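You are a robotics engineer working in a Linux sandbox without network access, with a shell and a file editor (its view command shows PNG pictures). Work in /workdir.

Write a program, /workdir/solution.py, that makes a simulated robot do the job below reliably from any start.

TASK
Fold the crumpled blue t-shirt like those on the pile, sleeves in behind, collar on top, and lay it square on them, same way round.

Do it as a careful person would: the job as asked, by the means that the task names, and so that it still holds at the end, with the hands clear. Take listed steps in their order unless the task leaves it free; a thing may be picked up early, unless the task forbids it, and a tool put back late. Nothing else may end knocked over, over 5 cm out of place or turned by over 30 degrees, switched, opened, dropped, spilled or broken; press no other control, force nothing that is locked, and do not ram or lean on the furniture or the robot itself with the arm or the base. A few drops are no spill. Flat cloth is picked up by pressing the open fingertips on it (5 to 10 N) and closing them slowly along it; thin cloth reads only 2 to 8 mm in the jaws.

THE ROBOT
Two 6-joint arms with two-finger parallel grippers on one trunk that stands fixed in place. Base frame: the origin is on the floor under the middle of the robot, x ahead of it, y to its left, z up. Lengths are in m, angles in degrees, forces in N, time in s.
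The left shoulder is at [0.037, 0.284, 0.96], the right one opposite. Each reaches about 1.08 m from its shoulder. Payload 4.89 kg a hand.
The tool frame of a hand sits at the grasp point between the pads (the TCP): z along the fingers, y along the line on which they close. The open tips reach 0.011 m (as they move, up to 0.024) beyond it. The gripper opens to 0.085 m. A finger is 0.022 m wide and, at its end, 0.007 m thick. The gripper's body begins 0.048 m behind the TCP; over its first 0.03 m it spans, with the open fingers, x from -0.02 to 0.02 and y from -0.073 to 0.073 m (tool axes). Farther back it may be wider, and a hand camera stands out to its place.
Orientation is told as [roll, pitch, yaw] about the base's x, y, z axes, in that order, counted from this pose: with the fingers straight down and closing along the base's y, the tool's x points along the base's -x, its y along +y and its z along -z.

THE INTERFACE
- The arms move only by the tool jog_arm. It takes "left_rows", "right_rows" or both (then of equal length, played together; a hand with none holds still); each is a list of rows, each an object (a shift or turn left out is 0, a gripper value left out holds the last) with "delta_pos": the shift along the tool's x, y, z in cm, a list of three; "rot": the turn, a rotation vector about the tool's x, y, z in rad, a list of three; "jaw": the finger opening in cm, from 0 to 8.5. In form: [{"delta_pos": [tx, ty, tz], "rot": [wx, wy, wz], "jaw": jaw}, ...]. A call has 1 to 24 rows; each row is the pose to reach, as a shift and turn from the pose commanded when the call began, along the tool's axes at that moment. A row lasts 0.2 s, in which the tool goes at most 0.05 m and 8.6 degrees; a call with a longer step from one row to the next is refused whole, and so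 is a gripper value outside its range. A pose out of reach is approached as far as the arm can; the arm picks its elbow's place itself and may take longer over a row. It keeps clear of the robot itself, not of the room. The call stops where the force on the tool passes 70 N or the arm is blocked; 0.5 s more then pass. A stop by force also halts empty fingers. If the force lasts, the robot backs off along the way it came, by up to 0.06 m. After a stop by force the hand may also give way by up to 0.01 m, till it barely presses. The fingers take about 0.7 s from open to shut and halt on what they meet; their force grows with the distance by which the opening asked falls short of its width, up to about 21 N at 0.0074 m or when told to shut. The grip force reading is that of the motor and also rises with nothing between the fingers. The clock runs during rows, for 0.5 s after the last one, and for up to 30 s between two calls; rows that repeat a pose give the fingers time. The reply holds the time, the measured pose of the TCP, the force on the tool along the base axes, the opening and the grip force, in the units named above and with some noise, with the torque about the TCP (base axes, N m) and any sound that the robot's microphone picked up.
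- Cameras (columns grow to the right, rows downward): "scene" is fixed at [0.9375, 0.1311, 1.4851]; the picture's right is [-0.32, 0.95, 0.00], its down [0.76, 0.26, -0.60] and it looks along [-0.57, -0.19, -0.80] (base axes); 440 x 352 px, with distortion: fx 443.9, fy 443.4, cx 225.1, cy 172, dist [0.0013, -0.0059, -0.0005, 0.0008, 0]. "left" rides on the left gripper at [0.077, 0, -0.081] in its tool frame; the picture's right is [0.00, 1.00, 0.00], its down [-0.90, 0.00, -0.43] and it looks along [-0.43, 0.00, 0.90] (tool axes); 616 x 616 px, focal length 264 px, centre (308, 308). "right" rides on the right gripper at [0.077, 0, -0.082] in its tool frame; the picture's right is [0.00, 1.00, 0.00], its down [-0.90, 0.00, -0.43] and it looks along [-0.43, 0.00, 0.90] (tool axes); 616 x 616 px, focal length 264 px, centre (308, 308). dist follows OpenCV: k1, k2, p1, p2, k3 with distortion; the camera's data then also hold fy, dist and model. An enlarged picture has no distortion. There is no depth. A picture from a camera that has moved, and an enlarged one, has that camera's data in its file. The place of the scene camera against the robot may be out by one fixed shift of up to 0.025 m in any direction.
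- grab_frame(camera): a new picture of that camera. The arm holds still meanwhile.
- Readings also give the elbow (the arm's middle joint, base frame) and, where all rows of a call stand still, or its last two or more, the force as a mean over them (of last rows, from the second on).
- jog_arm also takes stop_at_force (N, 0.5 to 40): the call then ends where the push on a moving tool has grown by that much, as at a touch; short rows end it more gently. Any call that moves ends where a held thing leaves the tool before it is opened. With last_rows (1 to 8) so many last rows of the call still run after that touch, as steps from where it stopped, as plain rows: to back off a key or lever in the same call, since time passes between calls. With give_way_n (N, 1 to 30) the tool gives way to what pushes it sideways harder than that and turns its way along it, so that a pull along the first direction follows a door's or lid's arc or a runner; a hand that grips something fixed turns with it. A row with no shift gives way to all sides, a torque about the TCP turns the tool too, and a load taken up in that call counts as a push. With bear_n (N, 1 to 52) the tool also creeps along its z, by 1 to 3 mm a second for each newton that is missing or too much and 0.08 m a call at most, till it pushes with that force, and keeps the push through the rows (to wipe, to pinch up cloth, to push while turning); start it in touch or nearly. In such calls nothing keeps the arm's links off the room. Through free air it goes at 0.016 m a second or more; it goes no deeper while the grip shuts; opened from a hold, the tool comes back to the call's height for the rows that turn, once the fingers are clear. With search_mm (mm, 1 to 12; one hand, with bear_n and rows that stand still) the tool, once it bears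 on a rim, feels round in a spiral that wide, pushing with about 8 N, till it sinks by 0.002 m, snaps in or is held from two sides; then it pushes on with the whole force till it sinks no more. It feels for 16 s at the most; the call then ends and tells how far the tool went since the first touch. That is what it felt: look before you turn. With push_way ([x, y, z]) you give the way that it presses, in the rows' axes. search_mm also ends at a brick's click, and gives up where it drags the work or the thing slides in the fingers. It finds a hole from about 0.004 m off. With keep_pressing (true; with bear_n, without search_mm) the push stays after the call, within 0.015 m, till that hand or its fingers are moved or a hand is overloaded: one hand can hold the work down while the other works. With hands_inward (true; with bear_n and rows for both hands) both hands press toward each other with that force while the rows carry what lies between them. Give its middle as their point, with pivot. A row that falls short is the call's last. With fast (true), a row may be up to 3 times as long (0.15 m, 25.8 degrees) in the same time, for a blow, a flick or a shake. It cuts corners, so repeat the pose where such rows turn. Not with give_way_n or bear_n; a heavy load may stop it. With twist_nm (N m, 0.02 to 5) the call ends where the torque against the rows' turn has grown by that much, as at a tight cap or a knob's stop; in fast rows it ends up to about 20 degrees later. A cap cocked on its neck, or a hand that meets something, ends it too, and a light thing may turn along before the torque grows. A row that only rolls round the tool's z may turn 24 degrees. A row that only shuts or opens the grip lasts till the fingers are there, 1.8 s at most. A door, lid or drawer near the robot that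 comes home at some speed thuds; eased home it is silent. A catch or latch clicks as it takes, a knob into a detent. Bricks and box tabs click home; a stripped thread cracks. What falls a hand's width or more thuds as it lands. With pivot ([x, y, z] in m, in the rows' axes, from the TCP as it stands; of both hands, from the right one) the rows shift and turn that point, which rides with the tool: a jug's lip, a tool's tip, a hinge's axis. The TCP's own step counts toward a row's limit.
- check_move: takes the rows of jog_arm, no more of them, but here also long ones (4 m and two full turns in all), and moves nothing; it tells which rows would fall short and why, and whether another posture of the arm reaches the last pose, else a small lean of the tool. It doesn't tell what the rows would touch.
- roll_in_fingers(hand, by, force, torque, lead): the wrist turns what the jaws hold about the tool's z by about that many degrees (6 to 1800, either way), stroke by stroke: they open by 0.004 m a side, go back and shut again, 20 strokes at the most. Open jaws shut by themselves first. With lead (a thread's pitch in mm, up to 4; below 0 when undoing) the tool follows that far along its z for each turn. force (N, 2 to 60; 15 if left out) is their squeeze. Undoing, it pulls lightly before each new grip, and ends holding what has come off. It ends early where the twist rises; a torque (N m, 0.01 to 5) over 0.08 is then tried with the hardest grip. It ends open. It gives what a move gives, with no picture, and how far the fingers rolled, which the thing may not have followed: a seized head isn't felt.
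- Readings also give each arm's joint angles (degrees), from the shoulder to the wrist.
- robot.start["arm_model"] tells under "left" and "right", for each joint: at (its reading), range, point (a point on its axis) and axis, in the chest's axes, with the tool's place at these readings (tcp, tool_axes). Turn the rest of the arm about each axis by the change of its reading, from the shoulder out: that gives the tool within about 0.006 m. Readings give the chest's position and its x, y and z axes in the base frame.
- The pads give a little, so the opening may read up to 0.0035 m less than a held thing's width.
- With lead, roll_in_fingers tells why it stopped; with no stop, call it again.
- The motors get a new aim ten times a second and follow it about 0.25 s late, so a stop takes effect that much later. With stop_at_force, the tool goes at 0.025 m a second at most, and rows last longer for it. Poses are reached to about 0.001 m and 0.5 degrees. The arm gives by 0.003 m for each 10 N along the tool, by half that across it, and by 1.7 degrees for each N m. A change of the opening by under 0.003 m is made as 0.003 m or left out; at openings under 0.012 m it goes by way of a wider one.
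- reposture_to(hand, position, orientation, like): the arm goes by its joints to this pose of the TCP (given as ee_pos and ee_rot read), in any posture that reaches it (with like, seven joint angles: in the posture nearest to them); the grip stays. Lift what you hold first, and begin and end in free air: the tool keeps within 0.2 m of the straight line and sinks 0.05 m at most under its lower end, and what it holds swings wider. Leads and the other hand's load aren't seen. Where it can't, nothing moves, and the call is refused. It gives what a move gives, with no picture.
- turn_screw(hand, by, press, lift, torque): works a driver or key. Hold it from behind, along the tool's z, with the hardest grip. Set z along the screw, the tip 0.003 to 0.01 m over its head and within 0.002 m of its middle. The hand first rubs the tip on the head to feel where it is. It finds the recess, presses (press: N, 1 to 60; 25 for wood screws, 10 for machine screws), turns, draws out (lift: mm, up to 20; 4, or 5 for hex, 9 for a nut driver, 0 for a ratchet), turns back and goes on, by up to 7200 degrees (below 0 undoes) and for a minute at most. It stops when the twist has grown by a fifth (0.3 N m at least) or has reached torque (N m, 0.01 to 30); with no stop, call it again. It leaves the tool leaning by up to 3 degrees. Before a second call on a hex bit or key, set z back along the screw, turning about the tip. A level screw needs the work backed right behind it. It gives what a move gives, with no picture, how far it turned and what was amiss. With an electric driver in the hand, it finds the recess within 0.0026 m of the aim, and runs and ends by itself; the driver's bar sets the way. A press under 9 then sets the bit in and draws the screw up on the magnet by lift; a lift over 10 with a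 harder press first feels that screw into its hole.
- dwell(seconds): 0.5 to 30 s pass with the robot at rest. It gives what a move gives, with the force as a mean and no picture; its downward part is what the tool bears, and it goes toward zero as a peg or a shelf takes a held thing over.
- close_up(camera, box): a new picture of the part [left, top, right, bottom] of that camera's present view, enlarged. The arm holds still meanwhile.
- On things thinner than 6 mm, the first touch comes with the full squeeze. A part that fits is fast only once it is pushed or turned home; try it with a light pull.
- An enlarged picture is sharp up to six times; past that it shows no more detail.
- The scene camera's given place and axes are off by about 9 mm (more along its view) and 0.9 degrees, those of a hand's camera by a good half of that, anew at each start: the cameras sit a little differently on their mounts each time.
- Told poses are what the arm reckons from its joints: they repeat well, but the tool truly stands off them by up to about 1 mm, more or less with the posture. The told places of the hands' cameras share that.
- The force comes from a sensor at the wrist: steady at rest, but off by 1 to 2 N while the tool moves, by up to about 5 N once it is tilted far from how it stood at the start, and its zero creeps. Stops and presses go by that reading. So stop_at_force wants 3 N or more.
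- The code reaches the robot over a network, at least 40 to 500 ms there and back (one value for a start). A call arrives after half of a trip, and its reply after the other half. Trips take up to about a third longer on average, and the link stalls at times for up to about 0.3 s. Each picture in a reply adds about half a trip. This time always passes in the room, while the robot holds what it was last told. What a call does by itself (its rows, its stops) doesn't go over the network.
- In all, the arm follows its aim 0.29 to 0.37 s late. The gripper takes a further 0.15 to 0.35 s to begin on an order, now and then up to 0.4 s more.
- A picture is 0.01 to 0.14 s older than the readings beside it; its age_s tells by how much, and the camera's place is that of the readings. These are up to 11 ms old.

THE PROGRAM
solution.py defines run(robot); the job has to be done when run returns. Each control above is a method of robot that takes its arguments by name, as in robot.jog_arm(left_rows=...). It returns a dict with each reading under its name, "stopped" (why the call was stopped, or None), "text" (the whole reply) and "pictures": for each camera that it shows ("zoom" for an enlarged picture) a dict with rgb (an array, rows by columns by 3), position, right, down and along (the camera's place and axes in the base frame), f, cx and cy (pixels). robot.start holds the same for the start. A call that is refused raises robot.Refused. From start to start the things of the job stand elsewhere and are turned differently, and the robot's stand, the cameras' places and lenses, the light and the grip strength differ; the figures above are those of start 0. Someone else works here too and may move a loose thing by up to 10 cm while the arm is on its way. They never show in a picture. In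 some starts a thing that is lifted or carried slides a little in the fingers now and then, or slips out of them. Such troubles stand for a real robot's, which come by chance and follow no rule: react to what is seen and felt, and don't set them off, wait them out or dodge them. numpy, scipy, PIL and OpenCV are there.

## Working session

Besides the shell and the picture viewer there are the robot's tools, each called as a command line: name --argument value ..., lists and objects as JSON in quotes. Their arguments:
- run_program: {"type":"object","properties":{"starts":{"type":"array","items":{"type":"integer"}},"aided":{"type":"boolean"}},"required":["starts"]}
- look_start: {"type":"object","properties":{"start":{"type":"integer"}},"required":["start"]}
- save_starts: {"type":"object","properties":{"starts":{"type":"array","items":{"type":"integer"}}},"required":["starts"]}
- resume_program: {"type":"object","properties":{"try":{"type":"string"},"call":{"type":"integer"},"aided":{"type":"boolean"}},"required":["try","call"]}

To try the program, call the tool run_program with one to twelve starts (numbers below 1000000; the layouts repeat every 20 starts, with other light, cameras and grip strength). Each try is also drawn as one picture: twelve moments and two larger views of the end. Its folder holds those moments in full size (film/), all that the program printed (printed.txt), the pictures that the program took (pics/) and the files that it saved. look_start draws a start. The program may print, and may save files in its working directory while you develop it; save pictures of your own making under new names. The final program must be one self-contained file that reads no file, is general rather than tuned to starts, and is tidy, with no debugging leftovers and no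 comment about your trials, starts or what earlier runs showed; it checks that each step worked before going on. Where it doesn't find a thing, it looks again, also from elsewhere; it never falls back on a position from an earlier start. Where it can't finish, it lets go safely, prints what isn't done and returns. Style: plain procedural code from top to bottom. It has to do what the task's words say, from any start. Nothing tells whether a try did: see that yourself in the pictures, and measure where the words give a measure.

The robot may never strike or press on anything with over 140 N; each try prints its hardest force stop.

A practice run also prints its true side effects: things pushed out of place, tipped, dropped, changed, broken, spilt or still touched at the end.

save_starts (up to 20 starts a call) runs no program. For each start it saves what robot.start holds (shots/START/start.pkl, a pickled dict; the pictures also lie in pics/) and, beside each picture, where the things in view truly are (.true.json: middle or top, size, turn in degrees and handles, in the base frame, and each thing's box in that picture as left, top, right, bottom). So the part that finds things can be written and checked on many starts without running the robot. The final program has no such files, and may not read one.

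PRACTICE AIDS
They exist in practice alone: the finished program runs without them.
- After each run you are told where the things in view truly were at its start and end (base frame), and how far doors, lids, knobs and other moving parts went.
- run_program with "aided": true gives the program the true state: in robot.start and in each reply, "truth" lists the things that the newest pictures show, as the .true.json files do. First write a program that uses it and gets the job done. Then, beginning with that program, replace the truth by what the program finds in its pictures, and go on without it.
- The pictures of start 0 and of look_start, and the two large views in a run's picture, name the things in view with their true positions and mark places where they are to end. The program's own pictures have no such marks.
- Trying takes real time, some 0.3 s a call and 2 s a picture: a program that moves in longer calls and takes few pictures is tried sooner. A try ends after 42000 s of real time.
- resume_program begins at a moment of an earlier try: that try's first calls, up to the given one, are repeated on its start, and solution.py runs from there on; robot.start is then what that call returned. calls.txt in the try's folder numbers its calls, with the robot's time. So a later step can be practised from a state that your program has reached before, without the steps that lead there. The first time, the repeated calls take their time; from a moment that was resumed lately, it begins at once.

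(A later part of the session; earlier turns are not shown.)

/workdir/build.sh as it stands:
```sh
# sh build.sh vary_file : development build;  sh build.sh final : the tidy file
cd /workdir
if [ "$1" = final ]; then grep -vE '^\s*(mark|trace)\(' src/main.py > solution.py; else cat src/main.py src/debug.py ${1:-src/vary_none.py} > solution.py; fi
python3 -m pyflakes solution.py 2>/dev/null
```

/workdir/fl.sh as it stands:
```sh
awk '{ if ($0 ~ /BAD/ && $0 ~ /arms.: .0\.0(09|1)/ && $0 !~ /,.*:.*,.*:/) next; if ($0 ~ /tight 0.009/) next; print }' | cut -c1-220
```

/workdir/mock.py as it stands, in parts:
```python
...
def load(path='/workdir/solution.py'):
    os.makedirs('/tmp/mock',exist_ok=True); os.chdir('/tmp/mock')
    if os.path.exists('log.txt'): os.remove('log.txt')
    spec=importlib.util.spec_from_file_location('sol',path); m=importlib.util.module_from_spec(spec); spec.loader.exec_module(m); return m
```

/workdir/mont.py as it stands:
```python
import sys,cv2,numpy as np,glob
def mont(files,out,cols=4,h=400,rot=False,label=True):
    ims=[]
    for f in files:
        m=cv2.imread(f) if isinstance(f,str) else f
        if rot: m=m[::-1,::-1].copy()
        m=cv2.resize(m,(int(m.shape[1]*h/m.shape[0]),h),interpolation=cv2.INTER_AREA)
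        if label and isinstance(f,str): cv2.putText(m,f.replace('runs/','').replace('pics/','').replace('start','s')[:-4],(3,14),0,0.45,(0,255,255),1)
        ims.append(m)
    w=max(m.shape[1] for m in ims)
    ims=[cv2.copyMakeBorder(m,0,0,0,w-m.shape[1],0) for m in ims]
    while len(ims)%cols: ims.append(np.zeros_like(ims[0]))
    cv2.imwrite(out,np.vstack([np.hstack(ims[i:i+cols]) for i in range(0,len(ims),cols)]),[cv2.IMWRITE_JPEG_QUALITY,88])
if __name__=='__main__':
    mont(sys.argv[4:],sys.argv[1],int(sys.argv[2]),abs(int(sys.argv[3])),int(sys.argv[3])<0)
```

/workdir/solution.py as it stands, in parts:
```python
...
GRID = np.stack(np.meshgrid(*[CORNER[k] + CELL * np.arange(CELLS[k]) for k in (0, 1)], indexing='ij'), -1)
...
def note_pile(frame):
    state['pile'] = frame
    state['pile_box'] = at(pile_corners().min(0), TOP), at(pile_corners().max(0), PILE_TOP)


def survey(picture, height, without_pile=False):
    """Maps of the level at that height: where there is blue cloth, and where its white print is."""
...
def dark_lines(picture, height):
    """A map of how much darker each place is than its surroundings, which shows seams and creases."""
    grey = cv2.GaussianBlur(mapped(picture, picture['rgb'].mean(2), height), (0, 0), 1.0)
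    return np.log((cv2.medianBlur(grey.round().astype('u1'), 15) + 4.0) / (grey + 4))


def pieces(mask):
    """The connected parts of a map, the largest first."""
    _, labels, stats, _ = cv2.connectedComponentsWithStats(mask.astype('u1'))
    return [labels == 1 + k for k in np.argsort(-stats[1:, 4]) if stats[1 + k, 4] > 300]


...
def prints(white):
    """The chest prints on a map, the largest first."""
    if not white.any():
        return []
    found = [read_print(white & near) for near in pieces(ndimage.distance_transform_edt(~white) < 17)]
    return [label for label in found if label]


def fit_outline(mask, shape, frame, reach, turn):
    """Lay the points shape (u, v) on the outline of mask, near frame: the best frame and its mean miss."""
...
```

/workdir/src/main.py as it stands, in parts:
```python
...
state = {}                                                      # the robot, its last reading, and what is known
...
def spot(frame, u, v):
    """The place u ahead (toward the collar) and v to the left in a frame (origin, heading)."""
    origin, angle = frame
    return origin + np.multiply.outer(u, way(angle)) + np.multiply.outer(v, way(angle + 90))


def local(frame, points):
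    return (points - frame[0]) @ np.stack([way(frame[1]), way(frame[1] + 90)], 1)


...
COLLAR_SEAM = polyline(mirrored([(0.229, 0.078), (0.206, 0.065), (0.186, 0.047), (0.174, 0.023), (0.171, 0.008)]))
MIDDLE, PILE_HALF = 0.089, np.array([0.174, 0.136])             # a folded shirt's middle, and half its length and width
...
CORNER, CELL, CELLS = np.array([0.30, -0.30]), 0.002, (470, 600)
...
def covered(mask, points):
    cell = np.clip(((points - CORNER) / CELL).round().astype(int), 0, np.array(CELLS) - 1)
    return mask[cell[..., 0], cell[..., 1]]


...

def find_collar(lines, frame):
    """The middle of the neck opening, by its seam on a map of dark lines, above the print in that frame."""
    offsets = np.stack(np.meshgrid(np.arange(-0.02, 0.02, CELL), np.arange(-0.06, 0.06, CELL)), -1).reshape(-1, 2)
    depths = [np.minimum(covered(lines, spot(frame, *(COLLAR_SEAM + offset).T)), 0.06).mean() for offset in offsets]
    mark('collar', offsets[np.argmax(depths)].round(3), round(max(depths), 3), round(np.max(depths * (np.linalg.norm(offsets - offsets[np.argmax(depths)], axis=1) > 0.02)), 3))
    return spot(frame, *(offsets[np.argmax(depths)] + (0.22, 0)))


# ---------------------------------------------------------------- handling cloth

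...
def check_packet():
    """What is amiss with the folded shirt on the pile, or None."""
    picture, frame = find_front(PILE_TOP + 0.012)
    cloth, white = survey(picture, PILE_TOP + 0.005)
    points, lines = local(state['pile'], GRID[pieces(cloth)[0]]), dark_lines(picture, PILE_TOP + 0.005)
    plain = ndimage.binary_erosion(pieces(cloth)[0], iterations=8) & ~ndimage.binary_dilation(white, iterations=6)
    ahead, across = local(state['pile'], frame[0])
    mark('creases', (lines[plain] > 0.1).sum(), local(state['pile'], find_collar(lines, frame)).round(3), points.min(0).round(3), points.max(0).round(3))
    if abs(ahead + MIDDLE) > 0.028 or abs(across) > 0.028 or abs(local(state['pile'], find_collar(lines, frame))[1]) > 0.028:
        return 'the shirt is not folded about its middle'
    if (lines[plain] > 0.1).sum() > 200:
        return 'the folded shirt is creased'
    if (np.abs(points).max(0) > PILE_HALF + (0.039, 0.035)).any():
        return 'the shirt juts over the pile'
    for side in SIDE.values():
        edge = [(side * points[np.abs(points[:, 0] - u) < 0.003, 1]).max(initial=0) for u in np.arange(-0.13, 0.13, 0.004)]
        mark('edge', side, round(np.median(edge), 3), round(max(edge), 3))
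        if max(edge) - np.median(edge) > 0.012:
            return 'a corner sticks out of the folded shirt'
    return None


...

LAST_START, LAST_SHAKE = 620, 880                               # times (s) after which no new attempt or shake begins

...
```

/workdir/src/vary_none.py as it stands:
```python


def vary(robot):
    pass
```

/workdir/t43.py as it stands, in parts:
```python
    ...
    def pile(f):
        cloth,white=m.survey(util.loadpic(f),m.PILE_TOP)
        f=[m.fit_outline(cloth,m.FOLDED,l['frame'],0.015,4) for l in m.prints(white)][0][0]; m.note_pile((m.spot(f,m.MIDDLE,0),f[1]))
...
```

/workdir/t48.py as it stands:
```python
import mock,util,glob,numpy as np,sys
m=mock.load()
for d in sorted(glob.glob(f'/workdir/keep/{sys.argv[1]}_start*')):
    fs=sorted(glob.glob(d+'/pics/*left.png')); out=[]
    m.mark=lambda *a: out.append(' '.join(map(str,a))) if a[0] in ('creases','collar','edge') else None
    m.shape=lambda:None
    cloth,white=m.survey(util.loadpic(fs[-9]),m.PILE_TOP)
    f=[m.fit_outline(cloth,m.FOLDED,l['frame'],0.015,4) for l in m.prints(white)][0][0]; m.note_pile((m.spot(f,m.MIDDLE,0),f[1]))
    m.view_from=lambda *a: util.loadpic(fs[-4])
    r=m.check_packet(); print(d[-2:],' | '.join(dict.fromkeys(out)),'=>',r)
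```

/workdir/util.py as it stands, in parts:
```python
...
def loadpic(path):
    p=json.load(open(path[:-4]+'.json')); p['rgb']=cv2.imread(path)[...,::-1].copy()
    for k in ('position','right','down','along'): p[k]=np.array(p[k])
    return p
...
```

```bash
cd /workdir && sh build.sh; grep -n COLLAR_SEAM solution.py | head -2; python3 -W ignore t48.py 024
```

```text
332:COLLAR_SEAM = polyline(mirrored([(0.229, 0.078), (0.206, 0.065), (0.186, 0.047), (0.174, 0.023), (0.171, 0.008)]))
532:    depths = [np.minimum(covered(lines, spot(frame, *(COLLAR_SEAM + offset).T)), 0.06).mean() for offset in offsets]
48 collar [-0.002  0.004] 0.037 0.015 | creases 47 [0.131 0.013] [-0.181 -0.154] [0.178 0.138] | edge 1 0.137 0.138 | edge -1 0.151 0.154 => None
49 collar [0.002 0.   ] 0.026 0.015 | creases 339 [ 0.122 -0.009] [-0.175 -0.138] [0.187 0.168] => the folded shirt is creased
50 collar [ 0.016 -0.012] 0.024 0.023 | creases 322 [ 0.148 -0.007] [-0.199 -0.146] [0.184 0.162] => the folded shirt is creased
51 collar [ 0.002 -0.004] 0.032 0.019 | creases 47 [0.136 0.003] [-0.183 -0.158] [0.184 0.144] | edge 1 0.142 0.144 | edge -1 0.155 0.158 => None
52 collar [0.006 0.002] 0.04 0.013 | creases 39 [0.134 0.002] [-0.188 -0.143] [0.185 0.159] | edge 1 0.155 0.159 | edge -1 0.139 0.143 => None
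53 collar [-0.002  0.   ] 0.034 0.026 | creases 39 [0.132 0.009] [-0.183 -0.147] [0.184 0.148] | edge 1 0.146 0.148 | edge -1 0.145 0.147 => None
54 collar [ 0.016 -0.012] 0.028 0.018 | creases 268 [ 0.153 -0.009] [-0.199 -0.158] [0.171 0.147] => the folded shirt is creased
55 collar [-0.    -0.004] 0.042 0.017 | creases 61 [0.132 0.006] [-0.185 -0.148] [0.186 0.15 ] | edge 1 0.147 0.15 | edge -1 0.144 0.148 => None
56 collar [0.002 0.002] 0.036 0.015 | creases 64 [0.136 0.   ] [-0.18  -0.152] [0.187 0.151] | edge 1 0.149 0.151 | edge -1 0.15 0.152 => None
57 collar [0.002 0.002] 0.039 0.02 | creases 44 [0.135 0.007] [-0.18 -0.15] [0.185 0.156] | edge 1 0.155 0.156 | edge -1 0.145 0.15 => None
58 collar [ 0.004 -0.002] 0.029 0.017 | creases 21 [0.138 0.001] [-0.188 -0.166] [0.193 0.15 ] | edge 1 0.145 0.148 | edge -1 0.157 0.166 => None
59 collar [0.002 0.008] 0.031 0.014 | creases 83 [ 0.137 -0.002] [-0.192 -0.163] [0.191 0.139] | edge 1 0.137 0.139 | edge -1 0.158 0.162 => None
```

```bash
cd /workdir && grep -H -A3 Attempt runs/0*/printed.txt | cut -c1-150; python3 - <<'EOF'
s=open('src/main.py').read()
i=s.index('def find_collar'); j=s.index('# ---------------------------------------------------------------- handling cloth')
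s=s[:i]+'''def find_collar(lines, frame):
    """The middle of the neck opening, by its seam on a map of dark lines, near its place above the print in that frame."""
    offsets = np.stack(np.meshgrid(np.arange(-0.02, 0.02, CELL), np.arange(-0.06, 0.06, CELL)), -1).reshape(-1, 2)
    depths = [np.minimum(covered(lines, spot(frame, *(COLLAR_SEAM + offset).T)), 0.06).mean() for offset in offsets]
    ahead, across = offsets[np.argmax(depths - 0.15 * np.linalg.norm(offsets, axis=1))]
    return spot(frame, 0.22 + ahead, across)


'''+s[j:]
s=s.replace('''    if abs(ahead + MIDDLE) > 0.028 or abs(across) > 0.028 or abs(local(state['pile'], find_collar(lines, frame))[1]) > 0.028:
''','''    collar = local(state['pile'], find_collar(lines, frame))
    if max(abs(ahead + MIDDLE), abs(across), abs(collar[1])) > 0.028:
''')
s=s.replace("LAST_START, LAST_SHAKE = 620, 880                               #","LAST_START, LAST_SHAKE = 780, 1060                              #")
open('src/main.py','w').write(s)
EOF
sh build.sh; python3 -W ignore t48.py 024; python3 -W ignore t1.py 0 0 1 2 15:tuck:2:right 4:lay_front:1:left | sh fl.sh
```

```text
runs/016_start12/printed.txt:Attempt 1 fell short: the cloth lies out of reach.
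runs/016_start12/printed.txt-cut
--
runs/016_start13/printed.txt:Attempt 1 fell short: the fingers caught no cloth.
runs/016_start13/printed.txt-cut
--
runs/016_start14/printed.txt:Attempt 1 fell short: the fingers caught no cloth.
runs/016_start14/printed.txt-cut
--
runs/016_start15/printed.txt:Attempt 1 fell short: the fingers caught no cloth.
runs/016_start15/printed.txt-cut
--
runs/016_start16/printed.txt:Attempt 1 fell short: the shirt does not come to lie open.
runs/016_start16/printed.txt-cut
--
runs/016_start17/printed.txt:Attempt 1 fell short: the shirt juts over the pile.
runs/016_start17/printed.txt-cut
--
runs/016_start19/printed.txt:Attempt 1 fell short: the fingers caught no cloth.
runs/016_start19/printed.txt-cut
--
runs/016_start20/printed.txt:Attempt 1 fell short: forced slip.
runs/016_start20/printed.txt-cut
--
runs/016_start21/printed.txt:Attempt 1 fell short: the shirt juts over the pile.
runs/016_start21/printed.txt-cut
--
runs/017_start8/printed.txt:Attempt 1 fell short: the arms find no way with room.
runs/017_start8/printed.txt:Attempt 2 fell short: the arms find no way with room.
runs/017_start8/printed.txt:Attempt 3 fell short: the arms find no way with room.
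runs/017_start8/printed.txt:Attempt 4 fell short: the arms find no way with room.
runs/017_start8/printed.txt:Attempt 5 fell short: the arms find no way with room.
runs/017_start8/printed.txt:Attempt 6 fell short: the arms find no way with room.
runs/017_start8/printed.txt-The shirt is not neatly folded: the arms find no way with room.
--
runs/019_start34/printed.txt:Attempt 1 fell short: forced slip.
runs/019_start34/printed.txt-cut
--
runs/019_start35/printed.txt:Attempt 1 fell short: forced slip.
runs/019_start35/printed.txt-cut
--
runs/020_start44/printed.txt:Attempt 1 fell short: the fingers caught no cloth.
runs/020_start44/printed.txt-The shirt lies folded on the pile.
--
runs/020_start46/printed.txt:Attempt 1 fell short: the shirt does not lie over the middle of the pile.
runs/020_start46/printed.txt-The shirt lies folded on the pile.
48 creases 47 [0.131 0.013] [-0.181 -0.154] [0.178 0.138] | edge 1 0.137 0.138 | edge -1 0.151 0.154 => None
49 creases 339 [ 0.122 -0.009] [-0.175 -0.138] [0.187 0.168] => the folded shirt is creased
50 creases 322 [0.131 0.005] [-0.199 -0.146] [0.184 0.162] => the folded shirt is creased
51 creases 47 [0.136 0.003] [-0.183 -0.158] [0.184 0.144] | edge 1 0.142 0.144 | edge -1 0.155 0.158 => None
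52 creases 39 [0.134 0.002] [-0.188 -0.143] [0.185 0.159] | edge 1 0.155 0.159 | edge -1 0.139 0.143 => None
53 creases 39 [0.132 0.009] [-0.183 -0.147] [0.184 0.148] | edge 1 0.146 0.148 | edge -1 0.145 0.147 => None
54 creases 268 [ 0.153 -0.009] [-0.199 -0.158] [0.171 0.147] => the folded shirt is creased
55 creases 61 [0.132 0.006] [-0.185 -0.148] [0.186 0.15 ] | edge 1 0.147 0.15 | edge -1 0.144 0.148 => None
56 creases 64 [0.136 0.   ] [-0.18  -0.152] [0.187 0.151] | edge 1 0.149 0.151 | edge -1 0.15 0.152 => None
57 creases 44 [0.135 0.007] [-0.18 -0.15] [0.185 0.156] | edge 1 0.155 0.156 | edge -1 0.145 0.15 => None
58 creases 21 [0.138 0.001] [-0.188 -0.166] [0.193 0.15 ] | edge 1 0.145 0.148 | edge -1 0.157 0.166 => None
59 creases 83 [ 0.137 -0.002] [-0.192 -0.163] [0.191 0.139] | edge 1 0.137 0.139 | edge -1 0.158 0.162 => None
1 t=2 3 r[ 0.32 -0.23  1.06](0,0) BAD {'right panel': (0.003, 0)}
The shirt lies folded on the pile.
case 0 None think 16 t 276
The shirt lies folded on the pile.
case 1 None think 13 t 287
The shirt lies folded on the pile.
case 2 None think 14 t 280
Attempt 1 fell short: the cloth slipped out of the fingers.
The shirt lies folded on the pile.
case 15 ['tuck', '2', 'right'] think 28 t 516
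== FAILED the cloth slipped out of the fingers
Attempt 1 fell short: the cloth slipped out of the fingers.
The shirt lies folded on the pile.
case 4 ['lay_front', '1', 'left'] think 20 t 442
== FAILED the cloth slipped out of the fingers
```

```bash
cd /workdir && cat > meas.py <<'EOF'
"""End packet against the bare pile, both from the left camera's top views, in the pile's frame."""
import mock,util,glob,numpy as np,sys,cv2
m=mock.load('/workdir/solution.py'); m.mark=lambda *a:None; m.shape=lambda:None
def box(P):
    l,r=[np.array([(s*P[np.abs(P[:,0]-u)<0.003,1]).max(initial=0) for u in np.arange(-0.14,0.13,0.004)]) for s in (1,-1)]
    n=np.array([(-P[np.abs(P[:,1]-v)<0.003,0]).max(initial=0) for v in np.arange(-0.11,0.11,0.004)])
    return np.array([np.median(l),np.median(r),np.median(n),P[:,0].max()]),max((e.max()-np.median(e)) for e in (l,r,n))
for d in sorted(glob.glob(f'/workdir/keep/{sys.argv[1]}_start*')):
    fs=sorted(glob.glob(d+'/pics/*left.png')); pics=[util.loadpic(f) for f in fs]
    k=max(i for i,p in enumerate(pics) if p['position'][1]<0.37 and p['position'][0]<0.64)-1
    cloth,white=m.survey(pics[k-5],m.PILE_TOP)
    f=[m.fit_outline(cloth,m.FOLDED,l['frame'],0.015,4) for l in m.prints(white)][0][0]; pile=(m.spot(f,m.MIDDLE,0),f[1]); m.note_pile(pile)
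    c0,w0=m.survey(pics[1],m.PILE_TOP-0.005)
    f0=[m.fit_outline(c0,m.FOLDED,l['frame'],0.015,4) for l in m.prints(w0)][0][0]; home=(m.spot(f0,m.MIDDLE,0),f0[1])
    P0=m.local(home,m.GRID[c0]); b0,_=box(P0[(abs(P0)<(0.22,0.18)).all(1)])
    c1,w1=m.survey(pics[k],m.PILE_TOP+0.008); b1,out=box(m.local(pile,m.GRID[m.pieces(c1)[0]]))
    fr=m.prints(m.survey(pics[k],m.PILE_TOP+0.012)[1])[0]['frame']; L=m.dark_lines(pics[k],m.PILE_TOP+0.005)
    col=m.local(pile,m.find_collar(L,fr))[1]-(b1[0]-b1[1])/2
    from scipy import ndimage
    c2,w2=m.survey(pics[k],m.PILE_TOP+0.005); plain=ndimage.binary_erosion(m.pieces(c2)[0],iterations=8)&~ndimage.binary_dilation(w2,iterations=6)
    e=1000*(b1-b0)
    print(d.split('start')[-1],'pile %.3f x %.3f'%(b0[0]+b0[1],b0[2]+b0[3]),' packet %+3d x %+3d mm'%(e[0]+e[1],e[2]+e[3]),' edges l/r/near/far %+3d %+3d %+3d %+3d'%tuple(e),' jut %d'%(1000*out),' collar %+3d'%(1000*col),' turn %+.1f'%(fr[1]-pile[1]),' creases',(L[plain]>0.1).sum())
EOF
python3 -W ignore meas.py 024
```

```text
48 pile 0.265 x 0.345  packet +21 x  +8 mm  edges l/r/near/far  +3 +17  +2  +5  jut 5  collar +19  turn +1.0  creases 47
49 pile 0.273 x 0.357  packet +19 x  +0 mm  edges l/r/near/far +24  -5 -10 +10  jut 6  collar -23  turn -1.4  creases 339
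50 pile 0.271 x 0.353  packet +27 x +22 mm  edges l/r/near/far +19  +7 +15  +7  jut 7  collar  -1  turn -0.9  creases 322
51 pile 0.274 x 0.357  packet +20 x  +2 mm  edges l/r/near/far  +4 +16  -3  +6  jut 3  collar  +9  turn +2.2  creases 47
52 pile 0.272 x 0.354  packet +20 x +10 mm  edges l/r/near/far +17  +3  +3  +7  jut 6  collar  -5  turn -1.0  creases 39
53 pile 0.266 x 0.348  packet +22 x +10 mm  edges l/r/near/far +11 +11  +2  +8  jut 5  collar  +9  turn -0.4  creases 39
54 pile 0.272 x 0.355  packet +22 x  +3 mm  edges l/r/near/far  +6 +16 +10  -6  jut 10  collar  -3  turn +0.0  creases 268
55 pile 0.270 x 0.353  packet +19 x +11 mm  edges l/r/near/far +11  +8  +3  +8  jut 3  collar  +4  turn -0.1  creases 61
56 pile 0.273 x 0.355  packet +23 x  +8 mm  edges l/r/near/far +11 +11  -3 +12  jut 2  collar  +0  turn +0.2  creases 64
57 pile 0.273 x 0.356  packet +25 x  +1 mm  edges l/r/near/far +16  +8  -5  +7  jut 5  collar  +3  turn +0.1  creases 44
58 pile 0.276 x 0.363  packet +23 x +12 mm  edges l/r/near/far  +5 +18  +1 +11  jut 7  collar  +7  turn +0.5  creases 21
59 pile 0.271 x 0.355  packet +22 x +17 mm  edges l/r/near/far  +0 +22  +5 +11  jut 8  collar  +8  turn -1.3  creases 83
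```

```bash
cd /workdir && cat pk.py; python3 pk.py 'runs/017_*'; python3 pk.py 'runs/019_*'; grep -n "^SIDE_FOLDS" src/main_0*.py; for d in runs/02[123]_*; do echo $d; cat $d/printed.txt | cut -c1-200; ls $d/pics/*.png | tr '\n' ' '; done; python3 -c "
import json,glob
for f in sorted(glob.glob('shots/*/pics/*left.true.json'))[:4]:
    print([t for t in json.load(open(f)) if 'folded' in str(t)] if isinstance(json.load(open(f)),list) else json.load(open(f)))
"
```

```text
"""python3 pk.py run mark nth starts... : the picture taken last before the nth such mark"""
import sys,glob
def pick(run,mark,nth,s):
    d=f'runs/{run}_start{s}'
    pics=[p for p in sorted(glob.glob(d+'/pics/*.png')) if '/000_' not in p and 'zoom' not in p]
    k=0;hits=[]
    for l in open(d+'/log.txt'):
        if l.startswith('== picture'): k+=1
        elif l.startswith('== '+mark): hits.append(k-1)
    try: return pics[hits[nth]]
    except IndexError: return ''
if __name__=='__main__':
    print(' '.join(pick(sys.argv[1],sys.argv[2],int(sys.argv[3]),s) for s in sys.argv[4:]))


src/main_017.py:709:SIDE_FOLDS = {'left': (0.125, 0.097, 0.133), 'right': (0.152, 0.087, 0.128)}
src/main_019.py:715:SIDE_FOLDS = {'left': (0.125, 0.097, -0.15, 0.133), 'right': (0.152, 0.087, -0.157, 0.128)}
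src/main_020.py:717:SIDE_FOLDS = {'left': (0.125, 0.097, -0.15, 0.133), 'right': (0.152, 0.087, -0.157, 0.128)}
src/main_024.py:719:SIDE_FOLDS = {'left': (0.119, 0.097, -0.15, 0.135), 'right': (0.157, 0.087, -0.157, 0.128)}
runs/021_start43
pile (array([0.60424858, 0.32401182]), 3.1132353508719204) [array([ 0., -0.]), array([0., 0.])] [0.0036, 0.0048]
plain ([[151, -141], [133, 142], [-172, 128], [-182, -133]], 0.833)
runs/021_start43/pics/145_left.png runs/021_start43/pics/147_scene.png runs/021_start43/pics/148_zoom.png runs/021_start43/pics/149_left.png runs/021_start43/pics/150_zoom.png runs/021_start43/pics/151_right.png runs/021_start43/pics/152_zoom.png runs/022_start43
pile (array([0.60424858, 0.32401182]), 3.1132353508719204) [array([ 0., -0.]), array([0., 0.])] [0.0036, 0.0048]
before ([[151, -141], [133, 142], [-172, 128], [-182, -133]], 0.833)
0.03 0.0379 [0.1, 0.8, 3.5] ([[151, -141], [133, 142], [-172, 128], [-181, -133]], 0.827)
-0.02 0.0382 [-0.9, 0.3, 4.8] ([[151, -141], [133, 142], [-172, 128], [-181, -133]], 0.826)
-0.07 0.0335 [0.3, -0.5, 4.2] ([[151, -141], [133, 142], [-172, 128], [-181, -133]], 0.826)
pat ([[151, -141], [133, 142], [-172, 128], [-181, -133]], 0.826)
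runs/022_start43/pics/159_left.png runs/022_start43/pics/162_scene.png runs/022_start43/pics/163_zoom.png runs/022_start43/pics/164_left.png runs/022_start43/pics/165_zoom.png runs/022_start43/pics/166_right.png runs/022_start43/pics/167_zoom.png runs/023_start43
pile (array([0.60424858, 0.32401182]), 3.1132353508719204) [array([ 0., -0.]), array([0., 0.])] [0.0036, 0.0048]
[(0.07, 0), (0.02, 0), (-0.03, 0), (-0.08, 0)] ([[151, -141], [132, 142], [-172, 128], [-181, -133]], 0.826)
[(-0.15, 0), (-0.15, -0.09), (-0.15, 0.09)] ([[151, -141], [132, 142], [-172, 131], [-182, -134]], 0.824)
[(-0.1, 0.09), (-0.04, 0.09), (0.02, 0.09), (0.08, 0.09)] ([[151, -141], [132, 142], [-172, 131], [-182, -134]], 0.824)
[(0.08, -0.09), (0.02, -0.09), (-0.04, -0.09), (-0.1, -0.09)] ([[151, -141], [132, 142], [-171, 130], [-182, -134]], 0.824)
pat ([[151, -141], [132, 142], [-171, 130], [-182, -134]], 0.824)
runs/023_start43/pics/152_left.png runs/023_start43/pics/154_scene.png runs/023_start43/pics/155_zoom.png runs/023_start43/pics/156_left.png runs/023_start43/pics/157_zoom.png runs/023_start43/pics/158_right.png runs/023_start43/pics/159_zoom.png {'time_s': 0.0, 'things': [{'name': 'blue work t-shirt', 'centre': [0.759, -0.069, 0.779], 'corners': [[0.802, -0.19, 0.786], [0.903, -0.073, 0.743], [0.662, 0.062, 0.752], [0.625, -0.115, 0.746]], 'top_z': 0.852, 'own_corners': [[0.64, -0.013, 0.742], [0.715, -0.046, 0.742], [0.74, -0.135, 0.741], [0.692, 0.059, 0.741]], 'lies_open': 0.14, 'neck': [0.879, -0.091, 0.742], 'box': [55, 265, 230, 421]}]}
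{'time_s': 0.0, 'things': [{'name': 'blue work t-shirt', 'centre': [0.759, -0.07, 0.779], 'corners': [[0.802, -0.19, 0.786], [0.903, -0.073, 0.743], [0.662, 0.062, 0.752], [0.625, -0.115, 0.746]], 'top_z': 0.852, 'own_corners': [[0.64, -0.013, 0.742], [0.715, -0.046, 0.742], [0.74, -0.136, 0.741], [0.692, 0.059, 0.741]], 'lies_open': 0.14, 'neck': [0.879, -0.091, 0.742], 'box': [97, 304, 259, 443]}]}
{'time_s': 0.0, 'things': [{'name': 'blue work t-shirt', 'centre': [0.759, -0.069, 0.779], 'corners': [[0.802, -0.19, 0.786], [0.903, -0.073, 0.743], [0.662, 0.062, 0.752], [0.625, -0.115, 0.746]], 'top_z': 0.852, 'own_corners': [[0.64, -0.013, 0.742], [0.715, -0.046, 0.742], [0.74, -0.135, 0.741], [0.692, 0.059, 0.741]], 'lies_open': 0.14, 'neck': [0.879, -0.091, 0.742], 'box': [104, 292, 248, 420]}]}
{'time_s': 0.0, 'things': [{'name': 'blue work t-shirt', 'centre': [0.759, -0.069, 0.779], 'corners': [[0.802, -0.19, 0.786], [0.903, -0.073, 0.743], [0.662, 0.062, 0.752], [0.625, -0.115, 0.746]], 'top_z': 0.852, 'own_corners': [[0.64, -0.013, 0.742], [0.715, -0.046, 0.742], [0.74, -0.135, 0.741], [0.692, 0.059, 0.741]], 'lies_open': 0.14, 'neck': [0.879, -0.091, 0.742], 'box': [129, 284, 276, 409]}]}
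```

```bash
cd /workdir && cat > t50.py <<'EOF'
import mock,util,glob,numpy as np,sys,cv2,json
m=mock.load('/workdir/solution.py'); m.mark=lambda *a:None
pile=(np.array([0.60424858, 0.32401182]), 3.113); m.note_pile(pile)
pic=util.loadpic('/workdir/runs/023_start43/pics/152_left.png')
P=m.local(pile,m.GRID[m.pieces(m.survey(pic,m.PILE_TOP+0.008)[0])[0]])
print([np.round(1000*P[np.argmax(P@d)]) for d in ((1,-1),(1,1),(-1,1),(-1,-1))])
for u in np.arange(-0.18,0.16,0.03): Q=P[abs(P[:,0]-u)<0.002,1]; print(round(u,2),round(Q.max(),3),round(Q.min(),3),round(np.ptp(Q),3))
for f in sorted(glob.glob('/workdir/shots/*/pics/*.true.json')):
    for t in json.load(open(f))['things']:
        if 'fold' in t['name'] or 'tees' in t['name']: print(f[-30:],t)
EOF
python3 -W ignore t50.py | head -24; for f in runs/01[79]_*/log.txt; do grep '^== shape' $f | tail -1; done; python3 mont.py v/a.jpg 4 480 runs/023_start43/pat_{top,left,right,scene}.jpg
```

```text
[array([ 151., -134.]), array([139., 131.]), array([-188.,  128.]), array([-188., -142.])]
-0.18 0.134 -0.145 0.278
-0.15 0.14 -0.15 0.291
-0.12 0.145 -0.154 0.298
-0.09 0.145 -0.153 0.299
-0.06 0.145 -0.153 0.298
-0.03 0.146 -0.151 0.297
0.0 0.146 -0.144 0.291
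0.03 0.147 -0.148 0.295
0.06 0.145 -0.15 0.295
0.09 0.143 -0.153 0.297
0.12 0.142 -0.155 0.296
0.15 0.1 -0.136 0.236
ots/12/pics/000_left.true.json {'name': 'folded work t-shirt', 'centre': [0.691, 0.515, 0.769], 'size': [0.286, 0.372, 0.02], 'yaw': -88.0, 'tilt': 0, 'foot_top_z': [0.76, 0.779], 'box': [374, 162, 615, 386]}
ots/12/pics/000_left.true.json {'name': 'folded work t-shirt', 'centre': [0.684, 0.514, 0.749], 'size': [0.286, 0.372, 0.02], 'yaw': -91.0, 'tilt': 0, 'foot_top_z': [0.736, 0.762], 'box': [369, 157, 596, 366]}
ts/12/pics/000_right.true.json {'name': 'folded work t-shirt', 'centre': [0.691, 0.515, 0.769], 'size': [0.286, 0.372, 0.02], 'yaw': -88.0, 'tilt': 0, 'foot_top_z': [0.76, 0.779], 'box': [579, 394, 616, 484]}
ts/12/pics/000_right.true.json {'name': 'folded work t-shirt', 'centre': [0.684, 0.514, 0.749], 'size': [0.286, 0.372, 0.02], 'yaw': -91.0, 'tilt': 0, 'foot_top_z': [0.736, 0.762], 'box': [567, 372, 616, 453]}
ts/12/pics/000_scene.true.json {'name': 'folded work t-shirt', 'centre': [0.691, 0.515, 0.769], 'size': [0.286, 0.372, 0.02], 'yaw': -88.0, 'tilt': 0, 'foot_top_z': [0.76, 0.779]}
ts/12/pics/000_scene.true.json {'name': 'folded work t-shirt', 'centre': [0.684, 0.514, 0.749], 'size': [0.286, 0.372, 0.02], 'yaw': -91.0, 'tilt': 0, 'foot_top_z': [0.736, 0.762]}
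ots/14/pics/000_left.true.json {'name': 'folded work t-shirt', 'centre': [0.697, 0.518, 0.769], 'size': [0.286, 0.372, 0.02], 'yaw': -87.0, 'tilt': 0, 'foot_top_z': [0.76, 0.779], 'box': [396, 90, 616, 365]}
ots/14/pics/000_left.true.json {'name': 'folded work t-shirt', 'centre': [0.689, 0.517, 0.749], 'size': [0.286, 0.372, 0.02], 'yaw': -90.0, 'tilt': 0, 'foot_top_z': [0.736, 0.762], 'box': [390, 88, 612, 345]}
ts/14/pics/000_right.true.json {'name': 'folded work t-shirt', 'centre': [0.697, 0.518, 0.769], 'size': [0.286, 0.372, 0.02], 'yaw': -87.0, 'tilt': 0, 'foot_top_z': [0.76, 0.779]}
ts/14/pics/000_right.true.json {'name': 'folded work t-shirt', 'centre': [0.689, 0.517, 0.749], 'size': [0.286, 0.372, 0.02], 'yaw': -90.0, 'tilt': 0, 'foot_top_z': [0.736, 0.762]}
ts/14/pics/000_scene.true.json {'name': 'folded work t-shirt', 'centre': [0.697, 0.518, 0.769], 'size': [0.286, 0.372, 0.02], 'yaw': -87.0, 'tilt': 0, 'foot_top_z': [0.76, 0.779], 'box': [381, 112, 455, 223]}
== shape ([[117, -151], [133, 145], [-157, 109], [-190, -123]], 0.828)
== shape ([[130, -145], [146, 137], [-182, 130], [-190, -133]], 0.818)
== shape ([[67, -262], [159, 155], [-170, 144], [-175, -196]], 0.809)
== shape ([[138, -142], [136, 142], [-163, 129], [-184, -125]], 0.827)
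== shape ([[146, -139], [138, 136], [-182, 117], [-184, -126]], 0.828)
== shape ([[149, -131], [134, 132], [-161, 136], [-189, -139]], 0.83)
== shape ([[156, -141], [143, 141], [-161, 119], [-172, -134]], 0.824)
== shape ([[155, -151], [162, 136], [-159, 129], [-171, -138]], 0.818)
== shape ([[145, -141], [144, 139], [-166, 131], [-186, -135]], 0.818)
== shape ([[156, -140], [161, 141], [-169, 130], [-176, -138]], 0.818)
== shape ([[159, -136], [125, 126], [-176, 129], [-196, -130]], 0.826)
== shape ([[156, -130], [134, 139], [-187, 121], [-184, -127]], 0.831)
== shape ([[154, -142], [152, 143], [-157, 133], [-167, -142]], 0.824)
== shape ([[157, -131], [151, 138], [-184, 131], [-209, -127]], 0.829)
== shape ([[144, -149], [145, 136], [-174, 126], [-185, -130]], 0.824)
== shape ([[143, -141], [152, 114], [-172, 116], [-165, -143]], 0.825)
== shape ([[160, -144], [151, 140], [-172, 118], [-181, -144]], 0.819)
== shape ([[144, -146], [151, 141], [-180, 123], [-177, -136]], 0.817)
== shape ([[33, -291], [165, 147], [-168, 153], [-184, -178]], 0.804)
== shape ([[87, -217], [182, 135], [-189, 143], [-182, -177]], 0.819)
```

View /workdir/v/a.jpg

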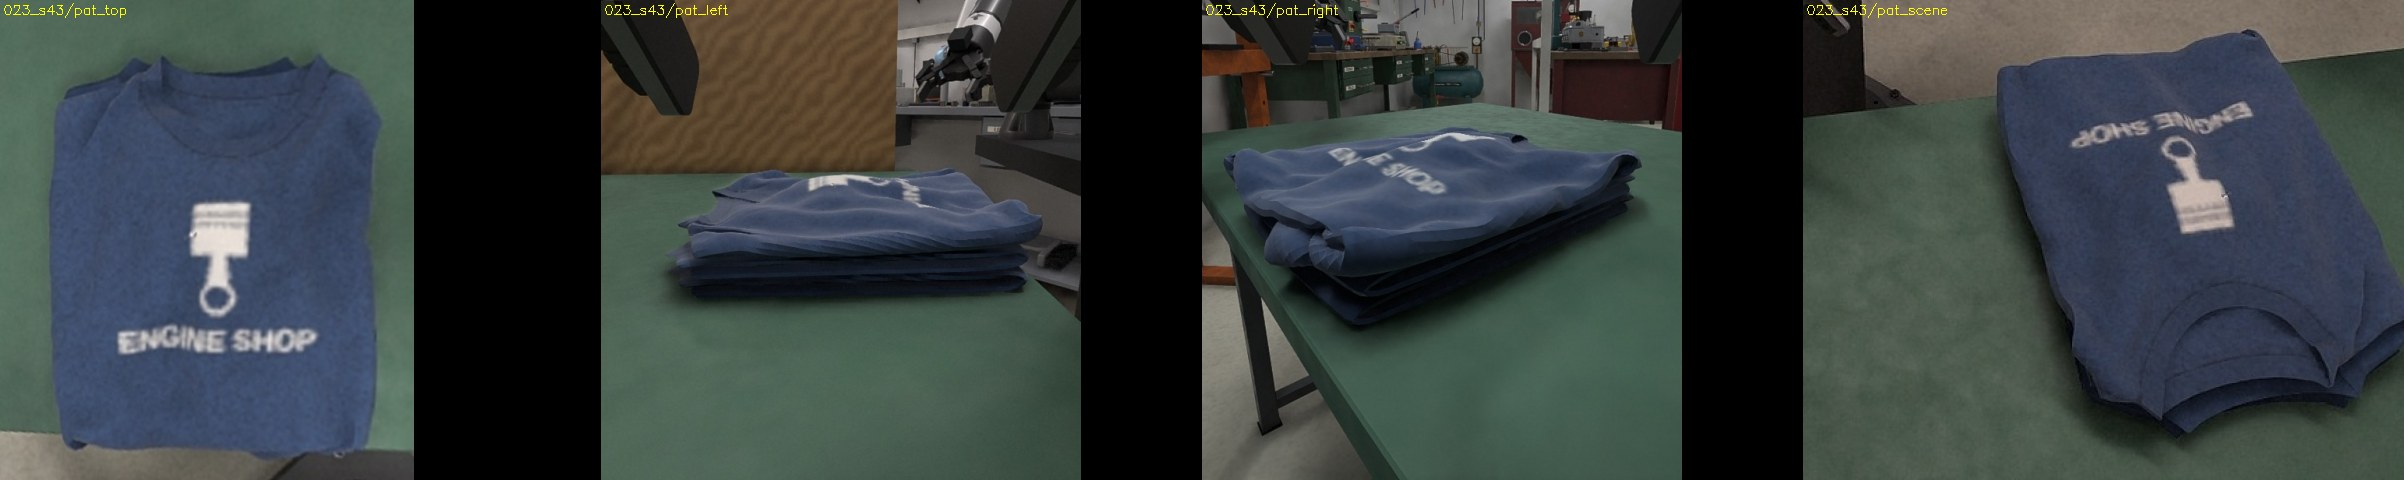

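```bash
cd /workdir && sed -i 's/m.survey(pics\[k\],m.PILE_TOP+0.008)/m.survey(pics[k],m.PILE_TOP+0.02)/' meas.py; sh build.sh final; grep -nE 'mark|trace|truth|open\(' solution.py; diff solution_024.py solution.py; cp src/main.py src/main_028.py; cp solution.py solution_028.py; python3 -W ignore t1.py 0 0 7 | sh fl.sh
```

```text
329a330
> COLLAR_SEAM = polyline(mirrored([(0.229, 0.078), (0.206, 0.065), (0.186, 0.047), (0.174, 0.023), (0.171, 0.008)]))
359a361,366
> def mapped(picture, image, height):
>     """The image, which has the picture's pixels, as a map of the level at that height."""
>     pixel = project(picture, np.dstack([GRID, np.full(CELLS, height)])).astype('f4')
>     return cv2.remap(image.astype('f4'), pixel[..., 0], pixel[..., 1], cv2.INTER_LINEAR)
> 
> 
376,379c383,384
<     pixel = project(picture, np.dstack([GRID, np.full(CELLS, height)])).astype('f4')
<     free = cv2.remap(free, pixel[..., 0], pixel[..., 1], cv2.INTER_NEAREST) > 0
<     free &= (GRID[..., 1] > TABLE[0][1]) & (GRID[..., 0] < 1.2)
<     sharp = cv2.remap(picture['rgb'].astype('f4'), pixel[..., 0], pixel[..., 1], cv2.INTER_LINEAR)
---
>     free = (mapped(picture, free, height) > 0.5) & (GRID[..., 1] > TABLE[0][1]) & (GRID[..., 0] < 1.2)
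>     sharp = mapped(picture, picture['rgb'], height)
389a395,400
> def dark_lines(picture, height):
>     """A map of how much darker each place is than its surroundings, which shows seams and creases."""
>     grey = cv2.GaussianBlur(mapped(picture, picture['rgb'].mean(2), height), (0, 0), 1.0)
>     return np.log((cv2.medianBlur(grey.round().astype('u1'), 15) + 4.0) / (grey + 4))
> 
> 
510a522,529
> def find_collar(lines, frame):
>     """The middle of the neck opening, by its seam on a map of dark lines, near its place above the print in that frame."""
>     offsets = np.stack(np.meshgrid(np.arange(-0.02, 0.02, CELL), np.arange(-0.06, 0.06, CELL)), -1).reshape(-1, 2)
>     depths = [np.minimum(covered(lines, spot(frame, *(COLLAR_SEAM + offset).T)), 0.06).mean() for offset in offsets]
>     ahead, across = offsets[np.argmax(depths - 0.15 * np.linalg.norm(offsets, axis=1))]
>     return spot(frame, 0.22 + ahead, across)
> 
> 
712c731,732
<     aside = at(far + 0.335 * way(179), 0.895)
---
>     # Aside is clear of the pile, yet so near to the far shoulder that this is not rolled over.
>     aside = np.array([min(far[0] - 0.278, 0.672), 0.06, 0.877])
814c834,836
<     points = local(state['pile'], GRID[pieces(survey(picture, PILE_TOP + 0.005)[0])[0]])
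---
>     cloth, white = survey(picture, PILE_TOP + 0.005)
>     points, lines = local(state['pile'], GRID[pieces(cloth)[0]]), dark_lines(picture, PILE_TOP + 0.005)
>     plain = ndimage.binary_erosion(pieces(cloth)[0], iterations=8) & ~ndimage.binary_dilation(white, iterations=6)
816c838,839
<     if abs(ahead + MIDDLE) > 0.028 or abs(across) > 0.028:
---
>     collar = local(state['pile'], find_collar(lines, frame))
>     if max(abs(ahead + MIDDLE), abs(across), abs(collar[1])) > 0.028:
817a841,842
>     if (lines[plain] > 0.1).sum() > 200:
>         return 'the folded shirt is creased'
841c866
< LAST_START, LAST_SHAKE = 620, 880                               # times (s) after which no new attempt or shake begins
---
> LAST_START, LAST_SHAKE = 780, 1060                              # times (s) after which no new attempt or shake begins
1 t=2 3 r[ 0.32 -0.23  1.06](0,0) BAD {'right panel': (0.003, 0)}
The shirt lies folded on the pile.
case 0 None think 15 t 276
The shirt lies folded on the pile.
case 7 None think 14 t 286
```

```bash
cd /workdir; cmp solution.py solution_028.py && echo same; wc solution.py; grep -nE 'mark|trace|truth|open\(' solution.py; ls runs | tail -20; df -h . | tail -1
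```

```text
same
  933  5973 45641 solution.py
020_start46
020_start47
021_start43
022_start43
023_start43
024_start48
024_start49
024_start50
024_start51
024_start52
024_start53
024_start54
024_start55
024_start56
024_start57
024_start58
024_start59
025_start49
026_start49
027_start49
/dev/vda        252G  2.1G   80G   3% /
```

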